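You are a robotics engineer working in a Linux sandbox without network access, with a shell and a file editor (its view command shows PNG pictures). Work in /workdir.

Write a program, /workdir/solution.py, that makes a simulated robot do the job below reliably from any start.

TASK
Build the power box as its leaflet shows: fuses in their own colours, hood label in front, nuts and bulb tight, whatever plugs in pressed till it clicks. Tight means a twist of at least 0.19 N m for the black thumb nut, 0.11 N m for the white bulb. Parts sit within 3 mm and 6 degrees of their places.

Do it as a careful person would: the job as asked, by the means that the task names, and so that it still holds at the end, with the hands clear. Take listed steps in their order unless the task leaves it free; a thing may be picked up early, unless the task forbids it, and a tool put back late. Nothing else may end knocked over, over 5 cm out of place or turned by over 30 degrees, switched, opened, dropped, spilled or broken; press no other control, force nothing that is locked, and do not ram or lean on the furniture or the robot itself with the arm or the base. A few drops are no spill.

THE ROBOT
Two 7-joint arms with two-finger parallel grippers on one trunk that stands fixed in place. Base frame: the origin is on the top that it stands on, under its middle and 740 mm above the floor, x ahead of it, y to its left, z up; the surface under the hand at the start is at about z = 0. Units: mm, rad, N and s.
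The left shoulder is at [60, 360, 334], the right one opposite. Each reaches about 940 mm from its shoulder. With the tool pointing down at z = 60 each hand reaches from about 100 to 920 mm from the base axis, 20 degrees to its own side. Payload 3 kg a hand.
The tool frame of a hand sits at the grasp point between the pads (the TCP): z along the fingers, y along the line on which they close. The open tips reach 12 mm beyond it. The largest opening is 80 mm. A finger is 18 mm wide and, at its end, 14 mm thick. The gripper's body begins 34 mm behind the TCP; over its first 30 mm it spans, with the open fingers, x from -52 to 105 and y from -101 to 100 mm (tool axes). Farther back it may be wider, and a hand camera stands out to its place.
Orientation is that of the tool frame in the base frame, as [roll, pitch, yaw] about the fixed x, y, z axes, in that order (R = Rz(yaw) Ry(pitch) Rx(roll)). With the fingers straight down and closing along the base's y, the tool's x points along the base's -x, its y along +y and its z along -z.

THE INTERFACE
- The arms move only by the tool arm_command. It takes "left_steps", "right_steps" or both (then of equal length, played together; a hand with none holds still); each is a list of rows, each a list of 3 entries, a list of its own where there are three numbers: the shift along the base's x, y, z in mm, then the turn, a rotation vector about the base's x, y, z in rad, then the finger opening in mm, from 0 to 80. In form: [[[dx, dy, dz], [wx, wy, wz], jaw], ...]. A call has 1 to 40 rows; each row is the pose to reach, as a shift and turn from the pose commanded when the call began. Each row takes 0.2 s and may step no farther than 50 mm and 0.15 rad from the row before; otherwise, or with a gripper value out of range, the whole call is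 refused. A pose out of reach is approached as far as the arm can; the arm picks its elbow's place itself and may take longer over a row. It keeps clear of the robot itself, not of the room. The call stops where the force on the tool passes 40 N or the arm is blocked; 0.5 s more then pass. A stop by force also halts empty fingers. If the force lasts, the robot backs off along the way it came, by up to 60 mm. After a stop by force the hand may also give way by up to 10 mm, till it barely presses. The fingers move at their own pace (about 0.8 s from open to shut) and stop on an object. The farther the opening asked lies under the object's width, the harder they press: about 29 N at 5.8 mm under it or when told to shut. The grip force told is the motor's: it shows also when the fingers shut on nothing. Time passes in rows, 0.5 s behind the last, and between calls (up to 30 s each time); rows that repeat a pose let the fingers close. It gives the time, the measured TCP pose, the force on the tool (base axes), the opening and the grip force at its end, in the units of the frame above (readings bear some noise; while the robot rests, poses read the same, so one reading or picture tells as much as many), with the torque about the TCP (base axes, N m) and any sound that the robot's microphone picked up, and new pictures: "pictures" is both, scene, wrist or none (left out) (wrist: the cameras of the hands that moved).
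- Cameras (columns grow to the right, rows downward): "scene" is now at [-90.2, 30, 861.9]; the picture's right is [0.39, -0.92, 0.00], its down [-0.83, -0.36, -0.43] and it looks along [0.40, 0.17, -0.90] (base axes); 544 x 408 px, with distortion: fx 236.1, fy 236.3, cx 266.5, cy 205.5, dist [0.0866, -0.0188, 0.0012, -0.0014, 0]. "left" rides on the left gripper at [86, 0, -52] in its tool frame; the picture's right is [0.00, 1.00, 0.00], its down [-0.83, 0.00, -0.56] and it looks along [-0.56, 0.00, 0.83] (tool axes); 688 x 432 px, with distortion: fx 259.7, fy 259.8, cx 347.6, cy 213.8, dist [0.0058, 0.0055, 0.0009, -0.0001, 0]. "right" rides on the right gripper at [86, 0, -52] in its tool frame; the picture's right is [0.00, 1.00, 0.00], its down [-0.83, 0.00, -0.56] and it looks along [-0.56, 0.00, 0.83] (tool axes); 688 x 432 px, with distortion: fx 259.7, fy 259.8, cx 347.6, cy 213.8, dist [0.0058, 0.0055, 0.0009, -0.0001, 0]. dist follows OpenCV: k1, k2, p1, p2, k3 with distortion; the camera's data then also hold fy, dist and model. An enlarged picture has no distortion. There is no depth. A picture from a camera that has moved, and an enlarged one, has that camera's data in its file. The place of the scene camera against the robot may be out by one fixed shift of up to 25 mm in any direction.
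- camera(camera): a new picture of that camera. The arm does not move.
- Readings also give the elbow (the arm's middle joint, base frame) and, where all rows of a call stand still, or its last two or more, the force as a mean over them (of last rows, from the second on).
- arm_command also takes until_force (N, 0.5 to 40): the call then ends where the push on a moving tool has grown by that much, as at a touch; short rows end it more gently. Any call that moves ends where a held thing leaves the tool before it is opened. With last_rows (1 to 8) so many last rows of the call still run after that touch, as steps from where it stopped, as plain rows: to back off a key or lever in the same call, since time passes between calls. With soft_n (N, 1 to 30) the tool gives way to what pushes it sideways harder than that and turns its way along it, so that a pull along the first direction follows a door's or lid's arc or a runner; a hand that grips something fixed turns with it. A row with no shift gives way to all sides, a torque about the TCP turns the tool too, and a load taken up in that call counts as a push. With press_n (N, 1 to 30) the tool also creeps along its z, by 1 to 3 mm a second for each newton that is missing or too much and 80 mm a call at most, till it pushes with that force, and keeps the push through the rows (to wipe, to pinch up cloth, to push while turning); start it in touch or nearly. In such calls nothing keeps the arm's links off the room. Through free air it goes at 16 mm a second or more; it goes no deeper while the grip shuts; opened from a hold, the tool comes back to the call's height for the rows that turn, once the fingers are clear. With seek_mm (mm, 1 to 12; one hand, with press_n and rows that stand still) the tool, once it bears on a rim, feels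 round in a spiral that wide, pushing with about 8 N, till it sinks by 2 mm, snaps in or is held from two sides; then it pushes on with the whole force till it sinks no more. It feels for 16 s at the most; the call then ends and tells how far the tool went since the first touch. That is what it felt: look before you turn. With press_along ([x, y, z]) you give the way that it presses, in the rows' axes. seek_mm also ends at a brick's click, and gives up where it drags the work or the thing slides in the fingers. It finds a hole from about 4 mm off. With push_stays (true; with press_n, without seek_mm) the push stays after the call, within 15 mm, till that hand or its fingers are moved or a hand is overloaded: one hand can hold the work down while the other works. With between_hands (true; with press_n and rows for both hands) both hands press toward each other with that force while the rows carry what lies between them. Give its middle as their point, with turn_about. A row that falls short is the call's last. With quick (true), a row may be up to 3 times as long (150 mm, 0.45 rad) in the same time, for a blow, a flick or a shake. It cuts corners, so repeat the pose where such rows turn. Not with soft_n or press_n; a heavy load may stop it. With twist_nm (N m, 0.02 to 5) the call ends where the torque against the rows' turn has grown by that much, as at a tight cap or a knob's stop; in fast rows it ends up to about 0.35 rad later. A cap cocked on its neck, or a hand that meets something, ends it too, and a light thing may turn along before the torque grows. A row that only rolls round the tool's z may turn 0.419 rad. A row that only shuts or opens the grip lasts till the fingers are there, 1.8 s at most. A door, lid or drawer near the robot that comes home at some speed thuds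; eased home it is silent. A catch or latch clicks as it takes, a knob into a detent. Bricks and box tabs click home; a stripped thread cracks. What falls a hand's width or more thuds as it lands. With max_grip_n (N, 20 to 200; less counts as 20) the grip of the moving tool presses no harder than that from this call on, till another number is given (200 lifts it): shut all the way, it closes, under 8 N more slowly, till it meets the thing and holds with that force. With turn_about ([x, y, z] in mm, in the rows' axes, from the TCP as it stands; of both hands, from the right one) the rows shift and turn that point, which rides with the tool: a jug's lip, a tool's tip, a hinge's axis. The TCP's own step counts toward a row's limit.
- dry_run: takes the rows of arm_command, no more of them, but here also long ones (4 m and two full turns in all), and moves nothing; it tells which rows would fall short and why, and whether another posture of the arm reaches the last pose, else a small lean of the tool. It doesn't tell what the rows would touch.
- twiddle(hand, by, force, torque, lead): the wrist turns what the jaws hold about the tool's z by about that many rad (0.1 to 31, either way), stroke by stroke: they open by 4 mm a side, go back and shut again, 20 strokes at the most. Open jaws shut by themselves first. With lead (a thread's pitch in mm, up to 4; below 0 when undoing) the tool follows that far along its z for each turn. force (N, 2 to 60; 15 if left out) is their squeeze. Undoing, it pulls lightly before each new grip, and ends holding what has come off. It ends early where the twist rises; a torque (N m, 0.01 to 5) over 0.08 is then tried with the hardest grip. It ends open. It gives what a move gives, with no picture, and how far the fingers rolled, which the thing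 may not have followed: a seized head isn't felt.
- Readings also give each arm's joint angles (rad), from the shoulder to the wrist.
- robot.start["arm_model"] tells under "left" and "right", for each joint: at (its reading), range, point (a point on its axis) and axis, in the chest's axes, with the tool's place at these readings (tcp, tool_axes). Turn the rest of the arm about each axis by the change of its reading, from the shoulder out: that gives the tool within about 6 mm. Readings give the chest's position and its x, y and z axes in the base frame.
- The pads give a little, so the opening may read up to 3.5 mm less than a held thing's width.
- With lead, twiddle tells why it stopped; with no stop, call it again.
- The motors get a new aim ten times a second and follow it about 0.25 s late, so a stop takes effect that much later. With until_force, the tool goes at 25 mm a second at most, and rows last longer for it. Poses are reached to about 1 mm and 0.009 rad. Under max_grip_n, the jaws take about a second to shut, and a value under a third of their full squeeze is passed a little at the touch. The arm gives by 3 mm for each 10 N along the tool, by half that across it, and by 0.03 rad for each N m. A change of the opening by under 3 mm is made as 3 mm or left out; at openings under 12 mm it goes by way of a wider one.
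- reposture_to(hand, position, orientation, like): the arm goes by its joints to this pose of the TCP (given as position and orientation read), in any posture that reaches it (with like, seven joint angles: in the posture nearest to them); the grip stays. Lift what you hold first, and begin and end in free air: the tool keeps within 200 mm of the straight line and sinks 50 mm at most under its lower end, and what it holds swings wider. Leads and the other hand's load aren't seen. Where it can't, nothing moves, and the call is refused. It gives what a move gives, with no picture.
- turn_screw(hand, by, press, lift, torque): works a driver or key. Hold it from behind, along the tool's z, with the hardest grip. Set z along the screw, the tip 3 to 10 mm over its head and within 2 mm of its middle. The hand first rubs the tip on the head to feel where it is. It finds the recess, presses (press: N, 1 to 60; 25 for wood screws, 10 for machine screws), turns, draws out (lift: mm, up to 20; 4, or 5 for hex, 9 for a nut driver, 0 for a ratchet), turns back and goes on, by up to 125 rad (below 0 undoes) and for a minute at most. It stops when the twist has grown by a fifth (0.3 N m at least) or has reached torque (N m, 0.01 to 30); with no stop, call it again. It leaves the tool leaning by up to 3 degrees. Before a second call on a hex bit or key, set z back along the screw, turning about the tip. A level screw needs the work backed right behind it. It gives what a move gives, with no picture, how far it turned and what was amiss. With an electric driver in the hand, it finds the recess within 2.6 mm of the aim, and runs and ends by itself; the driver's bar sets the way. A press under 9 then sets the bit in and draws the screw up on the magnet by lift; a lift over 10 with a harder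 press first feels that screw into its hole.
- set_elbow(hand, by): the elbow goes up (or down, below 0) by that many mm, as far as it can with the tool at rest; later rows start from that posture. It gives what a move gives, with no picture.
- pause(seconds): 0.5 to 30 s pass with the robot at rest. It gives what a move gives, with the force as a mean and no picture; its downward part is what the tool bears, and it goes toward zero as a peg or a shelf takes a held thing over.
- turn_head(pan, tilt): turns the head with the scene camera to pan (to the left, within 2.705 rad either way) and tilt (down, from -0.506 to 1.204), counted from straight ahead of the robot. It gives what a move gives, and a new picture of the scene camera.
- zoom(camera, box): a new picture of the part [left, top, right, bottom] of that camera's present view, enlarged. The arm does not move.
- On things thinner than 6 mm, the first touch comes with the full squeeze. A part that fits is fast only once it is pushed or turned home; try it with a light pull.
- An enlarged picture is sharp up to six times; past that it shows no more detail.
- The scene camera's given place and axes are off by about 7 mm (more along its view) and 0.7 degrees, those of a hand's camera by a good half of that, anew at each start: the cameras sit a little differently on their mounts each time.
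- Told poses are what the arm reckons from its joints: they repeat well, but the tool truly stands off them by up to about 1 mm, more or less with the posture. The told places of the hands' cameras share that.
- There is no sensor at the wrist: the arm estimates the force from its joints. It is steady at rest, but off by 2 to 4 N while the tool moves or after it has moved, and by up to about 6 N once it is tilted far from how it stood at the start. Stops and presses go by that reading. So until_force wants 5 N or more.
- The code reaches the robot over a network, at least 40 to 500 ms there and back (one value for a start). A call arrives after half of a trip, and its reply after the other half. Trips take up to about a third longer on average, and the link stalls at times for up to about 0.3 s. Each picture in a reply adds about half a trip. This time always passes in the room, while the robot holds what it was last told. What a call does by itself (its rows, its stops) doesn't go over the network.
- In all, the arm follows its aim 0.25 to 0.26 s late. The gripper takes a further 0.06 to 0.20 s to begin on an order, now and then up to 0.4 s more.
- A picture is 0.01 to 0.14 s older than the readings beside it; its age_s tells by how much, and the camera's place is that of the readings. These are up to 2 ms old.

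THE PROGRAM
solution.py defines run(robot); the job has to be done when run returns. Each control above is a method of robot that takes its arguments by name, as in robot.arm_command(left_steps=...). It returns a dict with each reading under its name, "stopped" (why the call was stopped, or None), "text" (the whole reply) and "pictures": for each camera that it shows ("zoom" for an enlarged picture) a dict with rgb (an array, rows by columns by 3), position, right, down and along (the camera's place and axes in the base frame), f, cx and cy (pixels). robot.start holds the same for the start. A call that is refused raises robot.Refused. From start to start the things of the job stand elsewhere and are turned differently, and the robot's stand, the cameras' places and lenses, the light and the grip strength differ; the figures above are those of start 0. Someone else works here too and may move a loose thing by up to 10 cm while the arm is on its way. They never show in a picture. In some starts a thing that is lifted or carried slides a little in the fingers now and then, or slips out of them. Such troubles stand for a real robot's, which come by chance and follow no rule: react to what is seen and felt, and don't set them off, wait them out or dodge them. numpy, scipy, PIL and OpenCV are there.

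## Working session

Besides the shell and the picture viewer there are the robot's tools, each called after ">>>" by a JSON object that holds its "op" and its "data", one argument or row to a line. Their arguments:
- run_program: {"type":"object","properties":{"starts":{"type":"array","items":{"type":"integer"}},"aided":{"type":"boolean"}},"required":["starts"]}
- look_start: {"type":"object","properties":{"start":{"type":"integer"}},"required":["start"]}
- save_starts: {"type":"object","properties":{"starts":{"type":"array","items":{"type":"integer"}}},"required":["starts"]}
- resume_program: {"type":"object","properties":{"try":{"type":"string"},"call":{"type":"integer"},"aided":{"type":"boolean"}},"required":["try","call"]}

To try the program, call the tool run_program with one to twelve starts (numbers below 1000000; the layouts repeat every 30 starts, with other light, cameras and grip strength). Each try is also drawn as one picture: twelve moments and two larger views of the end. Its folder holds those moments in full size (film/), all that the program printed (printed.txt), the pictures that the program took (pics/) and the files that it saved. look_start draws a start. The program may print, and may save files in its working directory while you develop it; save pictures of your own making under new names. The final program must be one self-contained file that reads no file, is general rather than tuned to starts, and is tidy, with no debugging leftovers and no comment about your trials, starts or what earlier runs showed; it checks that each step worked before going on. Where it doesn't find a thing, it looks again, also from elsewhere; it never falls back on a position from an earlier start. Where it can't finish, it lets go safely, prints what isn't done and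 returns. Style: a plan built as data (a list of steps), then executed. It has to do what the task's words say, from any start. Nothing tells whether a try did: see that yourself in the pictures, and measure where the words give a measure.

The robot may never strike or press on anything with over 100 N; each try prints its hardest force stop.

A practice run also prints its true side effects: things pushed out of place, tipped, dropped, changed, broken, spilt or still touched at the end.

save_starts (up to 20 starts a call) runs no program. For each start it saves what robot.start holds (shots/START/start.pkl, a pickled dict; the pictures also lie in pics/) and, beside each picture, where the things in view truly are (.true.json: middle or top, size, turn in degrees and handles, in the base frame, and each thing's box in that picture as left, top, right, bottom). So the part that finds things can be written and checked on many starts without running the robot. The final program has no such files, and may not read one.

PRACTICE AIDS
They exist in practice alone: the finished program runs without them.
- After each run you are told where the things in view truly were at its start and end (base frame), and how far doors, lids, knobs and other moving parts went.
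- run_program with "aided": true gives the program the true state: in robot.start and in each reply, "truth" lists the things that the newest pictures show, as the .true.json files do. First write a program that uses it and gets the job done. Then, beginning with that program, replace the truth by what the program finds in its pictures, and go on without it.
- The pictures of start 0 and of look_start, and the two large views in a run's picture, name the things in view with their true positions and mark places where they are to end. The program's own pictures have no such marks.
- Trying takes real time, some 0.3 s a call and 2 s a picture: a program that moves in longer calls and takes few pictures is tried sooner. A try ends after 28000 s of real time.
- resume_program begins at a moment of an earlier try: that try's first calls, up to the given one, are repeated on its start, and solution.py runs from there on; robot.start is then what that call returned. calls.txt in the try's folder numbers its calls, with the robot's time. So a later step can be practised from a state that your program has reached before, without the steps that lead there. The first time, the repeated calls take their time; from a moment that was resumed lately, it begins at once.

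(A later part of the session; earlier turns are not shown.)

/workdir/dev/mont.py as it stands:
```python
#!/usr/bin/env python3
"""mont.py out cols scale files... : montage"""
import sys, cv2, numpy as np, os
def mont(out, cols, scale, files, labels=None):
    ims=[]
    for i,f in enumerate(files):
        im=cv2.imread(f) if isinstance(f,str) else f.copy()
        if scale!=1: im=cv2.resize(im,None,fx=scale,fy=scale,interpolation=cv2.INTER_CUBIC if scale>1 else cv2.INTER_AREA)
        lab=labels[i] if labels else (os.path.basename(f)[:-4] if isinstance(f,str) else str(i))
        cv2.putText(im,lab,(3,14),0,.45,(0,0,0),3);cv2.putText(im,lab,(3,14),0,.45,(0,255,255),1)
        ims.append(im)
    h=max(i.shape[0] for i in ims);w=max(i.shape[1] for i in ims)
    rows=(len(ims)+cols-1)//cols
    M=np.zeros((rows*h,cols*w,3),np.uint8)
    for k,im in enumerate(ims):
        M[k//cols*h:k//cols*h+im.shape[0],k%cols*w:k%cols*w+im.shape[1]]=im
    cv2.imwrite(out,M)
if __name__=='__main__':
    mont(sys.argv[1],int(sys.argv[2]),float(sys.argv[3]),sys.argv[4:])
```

```bash
cd /workdir; ls runs/005*; cat runs/005*/printed.txt
```

```text
calls.txt
film
film.png
log.pkl
pics
printed.txt
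solution.py
time_s: 1.4
left_position: [399.4, 200.3, 250.0]
left_orientation: [3.141, 0.002, -3.141]
left_contact_force: [-0.2, -0.2, -1.0]
left_wrist_torque: [0.05, 0.08, 0.2]
left_gripper_width: 80.0
left_grip_force: 0.0
left_joint angles: [0.23, -0.422, 0.218, 2.728, 0.119, 0.829, 0.349]
left_elbow: [1.0, 356.0, 655.2]
right_position: [584.3, -240.2, 246.3]
right_orientation: [3.142, 0.0, -3.141]
right_contact_force: [0.0, 0.1, 0.4]
right_wrist_torque: [-0.05, -0.01, 0.05]
right_gripper_width: 80.0
right_grip_force: 0.0
right_joint angles: [0.145, 0.075, 0.08, 2.211, -0.009, 0.855, 0.23]
right_elbow: [164.0, -338.1, 643.1]
left joints allow a turn about the tool's z of: [4.887, -2.269]
chest position: [-0.0, -0.0, 333.8]
chest axes: [[1.0, 0.0001, 0.0], [-0.0001, 1.0, 0.0], [0.0, 0.0, 1.0]]
head pan, tilt: [0.405, 1.122]
['stopped', 'text', 'time_s', 'left_position', 'left_orientation', 'left_contact_force', 'left_wrist_torque', 'left_gripper_width', 'left_grip_force', 'left_joint angles', 'left_elbow', 'right_position', 'right_orientation', 'right_contact_force', 'right_wrist_torque', 'right_gripper_width', 'right_grip_force', 'right_joint angles', 'right_elbow', "left joints allow a turn about the tool's z of", 'chest position', 'chest axes', 'head pan, tilt', 'pictures']
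0.6405625343322754
aim t 3.4 [231.4, 178.9, 204.4] [3.138, 0.005, 3.14] F [0.5, -0.6, 0.4] T [0.1, 0.01, 0.23] w 80.0 0.0 q [-0.091, -1.464, 1.152, 3.035, 1.141, 1.503, 0.005]
times 0.9173927307128906 0.8540661334991455 2.1135847568511963
aim t 6.3 [241.8, 196.7, 205.6] [-3.136, -0.005, 2.091] F [-1.0, -1.6, -0.8] T [0.11, -0.17, 0.24] w 80.0 0.1 q [-0.216, -1.578, 1.178, 3.033, 1.178, 1.625, -1.166]
times 1.3270881175994873 1.205110788345337 2.2064647674560547
aim t 9.2 [262.8, 197.6, 204.8] [-3.141, 0.002, 1.049] F [-1.2, -0.5, 0.1] T [-0.1, -0.21, 0.16] w 80.0 0.1 q [-0.243, -1.365, 1.136, 3.007, 1.115, 1.424, -2.213]
times 1.0133490562438965 0.9119899272918701 2.0553700923919678
aim t 12.1 [272.4, 178.0, 205.4] [-3.138, -0.005, 0.0] F [-0.4, 0.0, 0.0] T [-0.03, 0.06, 0.11] w 80.0 0.0 q [-0.199, -1.176, 1.103, 2.965, 1.044, 1.255, -3.175]
times 1.0231037139892578 1.132436752319336 2.1668365001678467
aim t 15.7 [252.3, 136.3, 201.0] [3.133, -0.351, 1.58] F [-0.4, -0.4, 0.4] T [0.06, -0.01, 0.16] w 80.0 0.1 q [-0.304, -1.422, 1.36, 2.733, 0.969, 1.548, -1.456]
times 1.505481481552124 0.8493180274963379 2.1072096824645996
aim t 17.9 [226.7, 180.2, 195.3] [3.068, -0.04, 1.92] F [-0.7, -1.4, -0.1] T [0.19, -0.2, 0.13] w 80.0 0.1 q [-0.098, -1.721, 1.302, 3.033, 1.255, 1.693, -1.225]
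times 0.7794146537780762 0.9276518821716309 2.0800256729125977
aim t 21.9 [205.9, 139.6, 183.1] [-3.14, 0.0, -2.439] F [-0.5, 0.6, -0.2] T [0.02, -0.14, 0.2] w 80.0 0.0 q [0.0, -1.478, 1.285, 3.004, 1.276, 1.517, 0.836]
times 1.4809670448303223 0.8183896541595459 1.8689279556274414
jaw t 23.4 [205.8, 139.6, 183.0] [-3.138, 0.0, -2.442] F [-1.3, 0.8, -1.3] T [0.03, -0.16, 0.2] w 80.0 0.2 q [0.002, -1.478, 1.286, 3.004, 1.278, 1.515, 0.834]
jaw t 24.9 [205.8, 139.6, 183.0] [-3.138, 0.0, -2.442] F [-1.3, 0.8, -1.3] T [0.02, -0.16, 0.19] w 39.9 0.0 q [0.002, -1.478, 1.286, 3.004, 1.278, 1.515, 0.834]
jaw t 26.2 [205.8, 139.6, 183.0] [-3.138, 0.0, -2.442] F [-1.4, 0.8, -1.3] T [0.02, -0.17, 0.2] w 19.9 0.0 q [0.002, -1.478, 1.286, 3.004, 1.278, 1.515, 0.834]
jaw t 27.8 [205.8, 139.6, 182.9] [-3.138, 0.0, -2.442] F [-1.4, 0.8, -1.3] T [0.02, -0.16, 0.2] w 0.0 21.8 q [0.002, -1.478, 1.286, 3.004, 1.278, 1.515, 0.834]
```

```bash
cd /workdir; ls runs/005*/pics | grep png | tr '\n' ' '; P=runs/005*/pics; python3 dev/mont.py dev/v/a.png 3 1 $(ls $P/*.png | sed -n '4,15p'); python3 dev/mont.py dev/v/b.png 3 1 $(ls $P/*.png | tail -8 | sed -n '1p;2p;4p;6p;7p;8p')
```

```text
000_left.png 000_right.png 000_scene.png 003_left.png 004_zoom.png 005_zoom.png 006_zoom.png 009_left.png 010_zoom.png 011_zoom.png 012_zoom.png 014_left.png 015_zoom.png 016_zoom.png 017_zoom.png 020_left.png 021_zoom.png 022_zoom.png 023_zoom.png 025_left.png 026_zoom.png 027_zoom.png 028_zoom.png 031_left.png 032_zoom.png 033_zoom.png 034_zoom.png 036_left.png 037_zoom.png 038_zoom.png 039_zoom.png 042_left.png 043_zoom.png 045_left.png 046_zoom.png 048_left.png 049_zoom.png 051_left.png 052_zoom.png 
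```

View /workdir/dev/v/a.png

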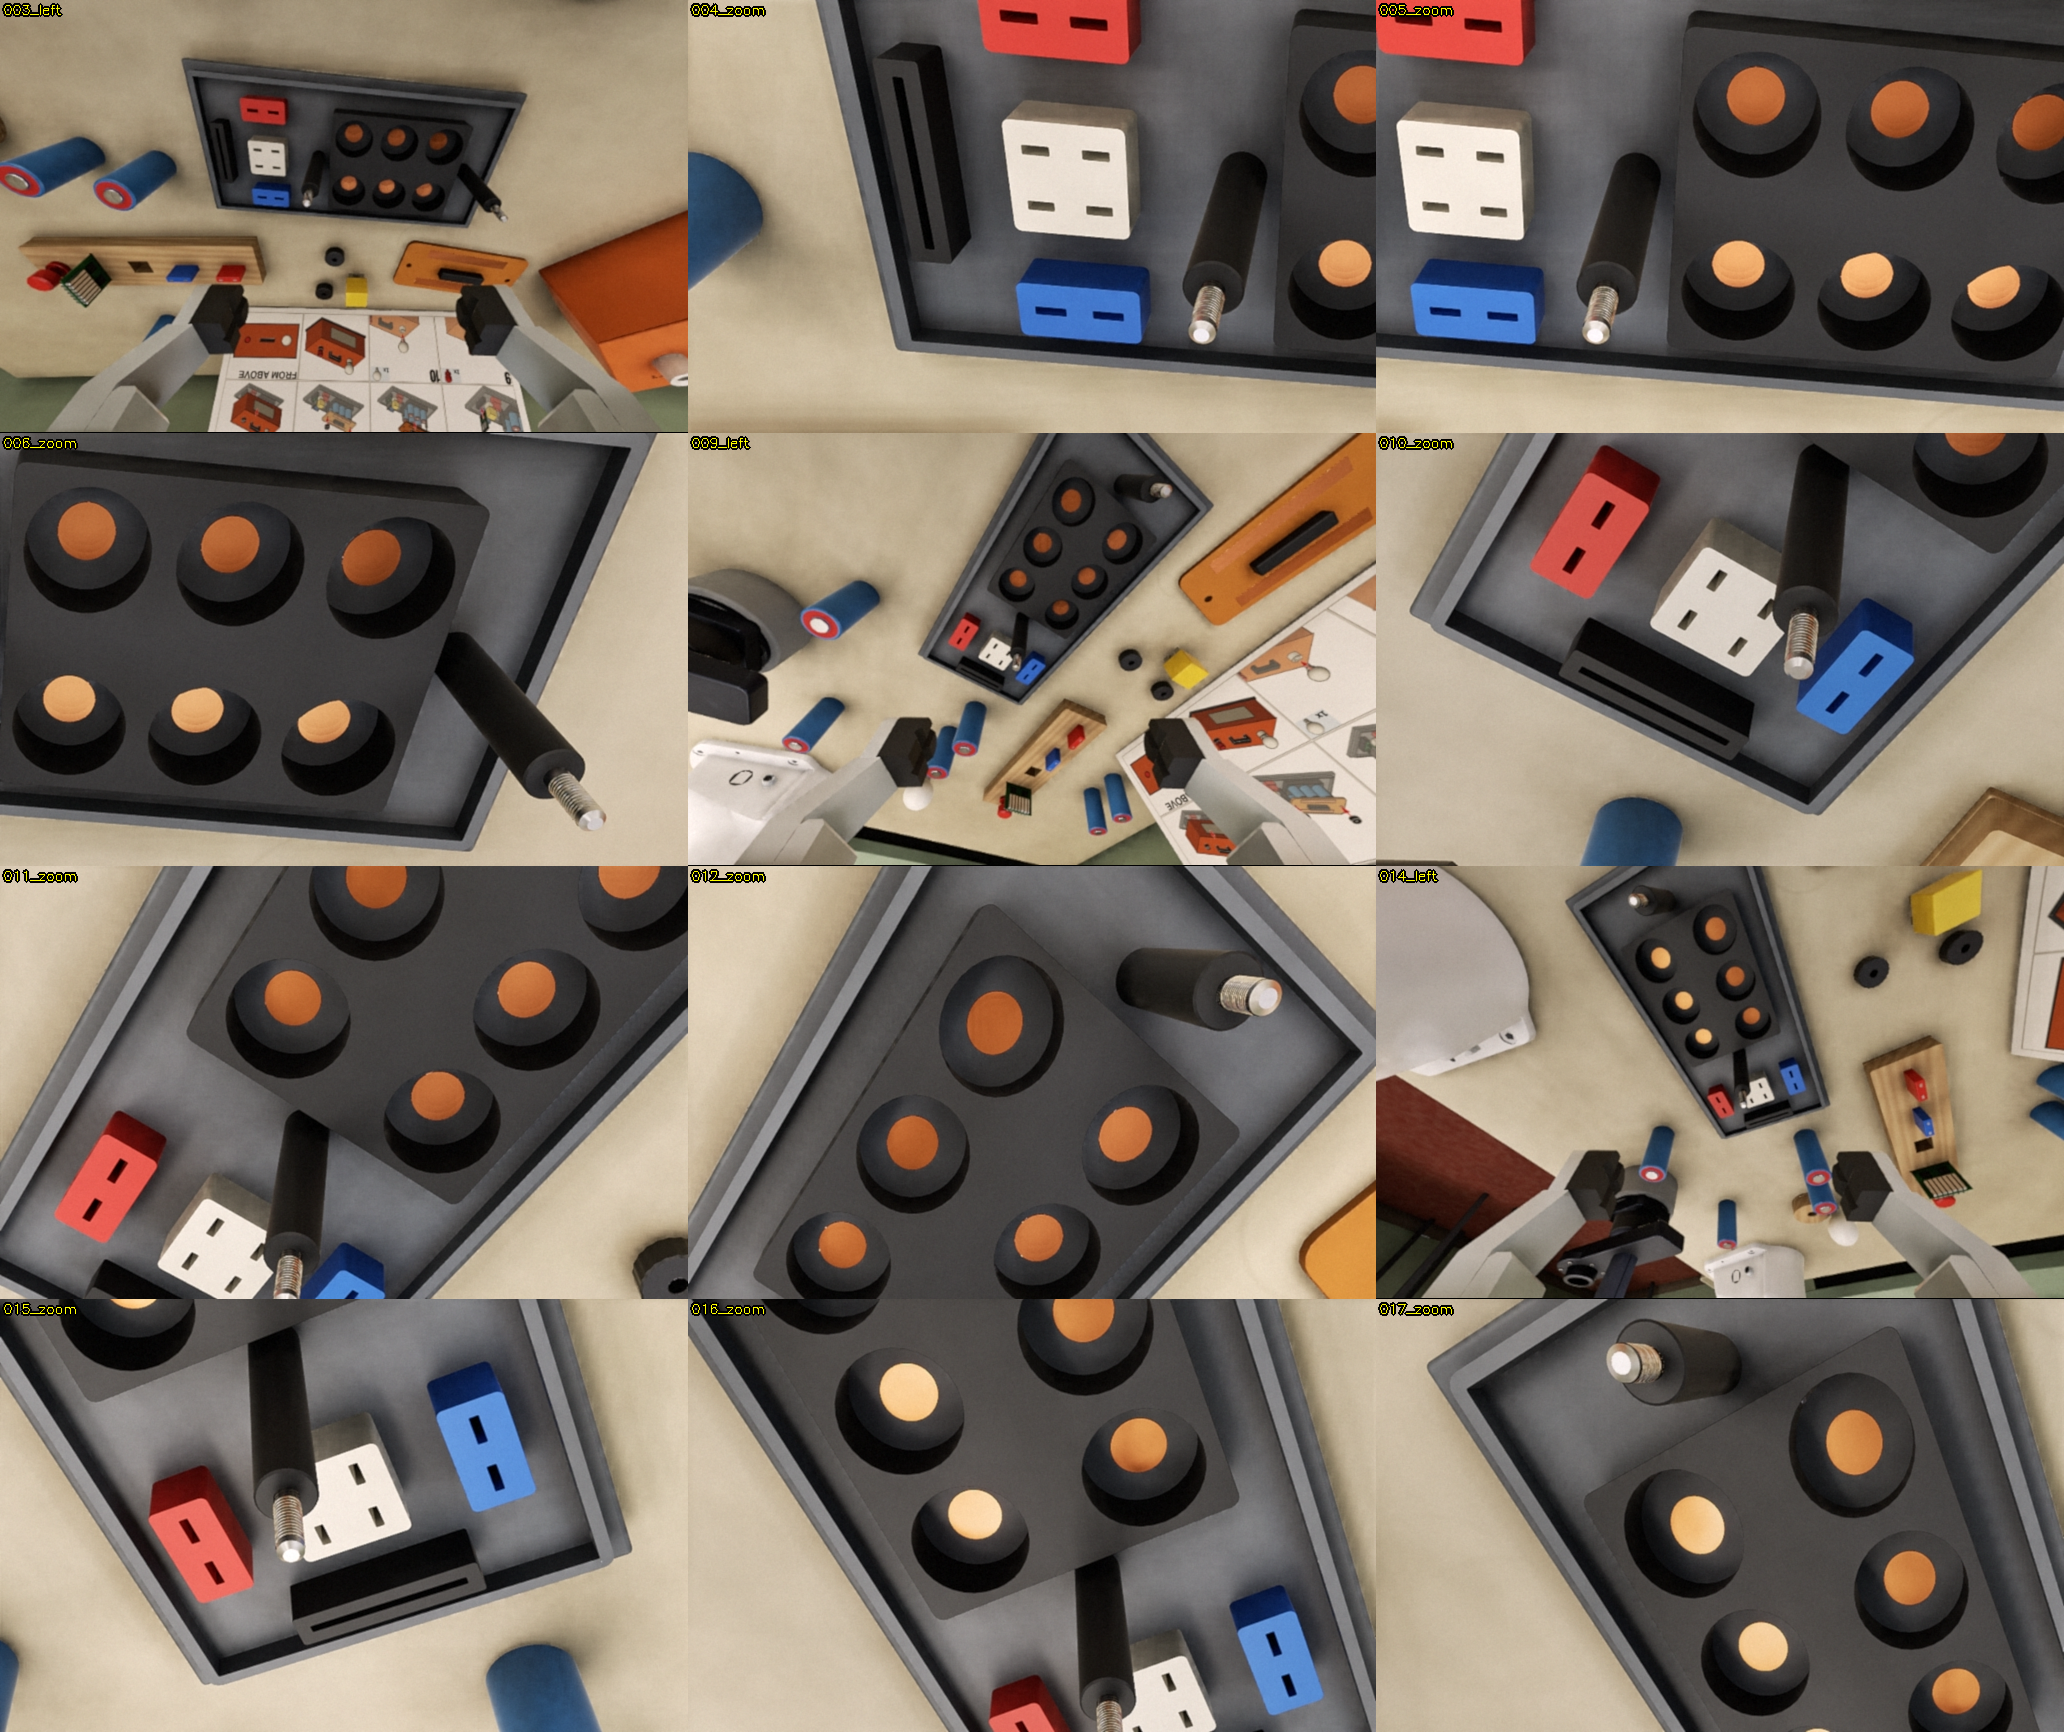

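View /workdir/dev/v/b.png

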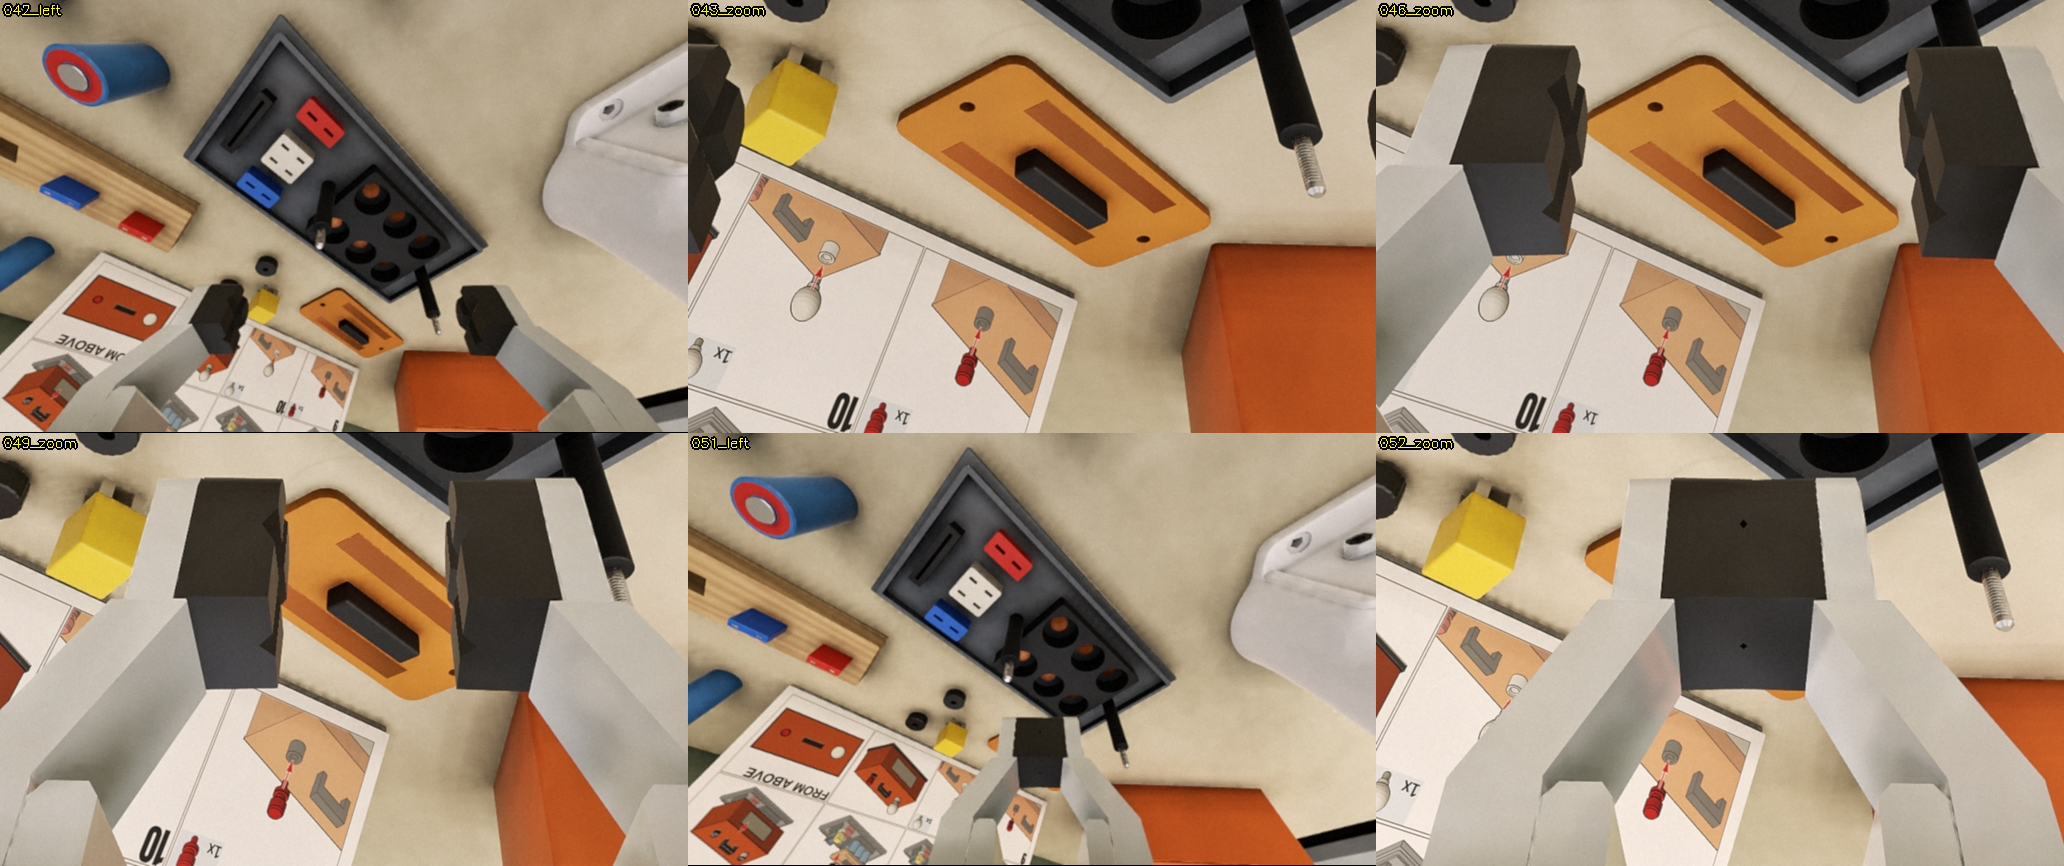

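```bash
cd /workdir; cat > dev/ba.py <<'EOF'
"""development: SIFT bundle adjustment of the hand-eye offset"""
import numpy as np, cv2, pickle, sys
from scipy.optimize import least_squares
from scipy.spatial.transform import Rotation as Rot
np.set_printoptions(precision=3,suppress=True,linewidth=160)
def cam(p,he=np.zeros(6)):
    R=np.array([p['right'],p['down'],p['along']]).T
    u,_,vt=np.linalg.svd(R); R=u@vt
    return np.array(p['position'])+R@he[:3], R@Rot.from_rotvec(he[3:]).as_matrix()
def norm(p,uv):
    K=np.array([[p['f'],0,p['cx']],[0,p.get('fy',p['f']),p['cy']],[0,0,1]])
    d=np.array(p.get('dist',np.zeros(5)),float)
    return cv2.undistortPoints(np.array(uv,float).reshape(-1,1,2),K,d).reshape(-1,2)
def rays(p,n,he):
    c,R=cam(p,he); v=np.c_[n,np.ones(len(n))]@R.T
    return c,v/np.linalg.norm(v,axis=1)[:,None]
def matches(L,ratio=.7):
    sift=cv2.SIFT_create(contrastThreshold=.02,enable_precise_upscale=True); F=[]
    for p in L:
        k,d=sift.detectAndCompute(cv2.cvtColor(p['rgb'],cv2.COLOR_RGB2GRAY),None)
        F.append((norm(p,[q.pt for q in k]) if len(k) else None,d))
    M=[];bf=cv2.BFMatcher()
    for i in range(len(L)):
        for j in range(i+1,len(L)):
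            if F[i][1] is None or F[j][1] is None or len(F[j][1])<2: continue
            if np.linalg.norm(L[i]['position']-L[j]['position'])<15: continue
            m=[a for a,b in bf.knnMatch(F[i][1],F[j][1],k=2) if a.distance<ratio*b.distance]
            if m: M.append((i,j,F[i][0][[a.queryIdx for a in m]],F[j][0][[a.trainIdx for a in m]]))
    return M
def resid(L,M,he):
    out=[]
    for i,j,a,b in M:
        c1,v1=rays(L[i],a,he);c2,v2=rays(L[j],b,he)
        t=c2-c1;t/=np.linalg.norm(t)
        n1=np.cross(t,v1);n2=np.cross(t,v2)
        out.append((n1*v2).sum(1)/np.sqrt((n1**2).sum(1)+(n2**2).sum(1)))
    return np.concatenate(out)
def solve(L,M=None):
    M=M or matches(L); he=np.zeros(6)
    for sc in (.01,.004,.002,.001):
        s=least_squares(lambda h:np.r_[resid(L,M,h),h[:3]*1e-4],he,loss='cauchy',f_scale=sc,x_scale=[1,1,1,.003,.003,.003]); he=s.x
    r=resid(L,M,he); cov=np.linalg.inv(s.jac.T@s.jac)*.0007**2
    print('n',len(r),'inl',(abs(r)<.002).sum(),'rms mrad',1e3*r[abs(r)<.002].std(),'he',he[:3],np.degrees(he[3:]),'sd',np.sqrt(np.diag(cov))[:3],np.degrees(np.sqrt(np.diag(cov))[3:]))
    return he
if __name__=='__main__':
    L=pickle.load(open(sys.argv[1],'rb'))
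    for h in('left','right'):
        l=[p for p in L if p['hand']==h and p['tag']!='jaw']
        if l: solve(l); solve([p for p in l if 'dist' in p])
EOF
python3 dev/ba.py runs/005*/log.pkl
```

```text
n 8852 inl 1057 rms mrad 0.9347029146038958 he [0.677 5.594 2.039] [-0.02  -0.863  0.355] sd [0.122 0.132 0.449] [0.022 0.036 0.053]
n 1451 inl 451 rms mrad 0.8271232176116294 he [-0.481  4.623  2.078] [-0.02  -0.395 -0.288] sd [0.186 0.268 0.596] [0.031 0.055 0.083]
```

```bash
cd /workdir; cat > dev/tri.py <<'EOF'
"""development: blob features -> bundle adjustment for the chassis"""
import sys; sys.path.insert(0,'/workdir/dev')
from ba import *
L=[p for p in pickle.load(open('runs/005_start0/log.pkl','rb')) if 'dist' not in p and p['tag']!='jaw']
def proj(p,P,he):
    c,R=cam(p,he); v=(P-c)@R
    return v[:,:2]/v[:,2:]*p['f']+[p['cx'],p['cy']]
a=np.radians(-95);Rc=Rot.from_rotvec([0,0,a]).as_matrix();C=np.array([252,179,0.])
# manual picks (picture index, u, v): slot centres and post tips
picks={'s1':[(0,347,151),(3,342,147),(6,0,0)]}
def ortho(p,z,he,x0,x1,y0,y1,res=.25):
    X,Y=np.meshgrid(np.arange(x0,x1,res),np.arange(y1,y0,-res))
    P=np.c_[X.ravel(),Y.ravel(),np.full(X.size,z)]@Rc.T+C
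    uv=proj(p,P,he).reshape(*X.shape,2).astype(np.float32)
    im=cv2.remap(p['rgb'],uv[...,0],uv[...,1],cv2.INTER_LINEAR)
    m=(uv[...,0]>0)&(uv[...,0]<687)&(uv[...,1]>0)&(uv[...,1]<431)
    return im,m
he=np.r_[-.48,4.6,2.08,np.radians([-.02,-.395,-.288])]
out=[]
for z in (22,):
    acc=0;n=0
    for p in L[:12]:
        im,m=ortho(p,z,he,-150,150,-80,80,.2)
        acc=acc+im*m[...,None].astype(float);n=n+m
    im=(255*(acc/np.maximum(n,1)[...,None]/255)**.7).astype(np.uint8)[...,::-1].copy()
    for x in range(-150,150,10):
        cv2.line(im,((x+150)*5,0),((x+150)*5,8),(0,255,0),1); cv2.putText(im,str(x),((x+150)*5-10,22),0,.4,(0,90,0),1)
    for y in range(-80,80,10):
        cv2.line(im,(0,(80-y)*5),(8,(80-y)*5),(0,255,0),1); cv2.putText(im,str(y),(10,(80-y)*5+4),0,.4,(0,255,0),1)
    out.append(im)
cv2.imwrite('dev/v/a.png',np.vstack(out))
EOF
python3 dev/tri.py
```

```text
(no output)
```

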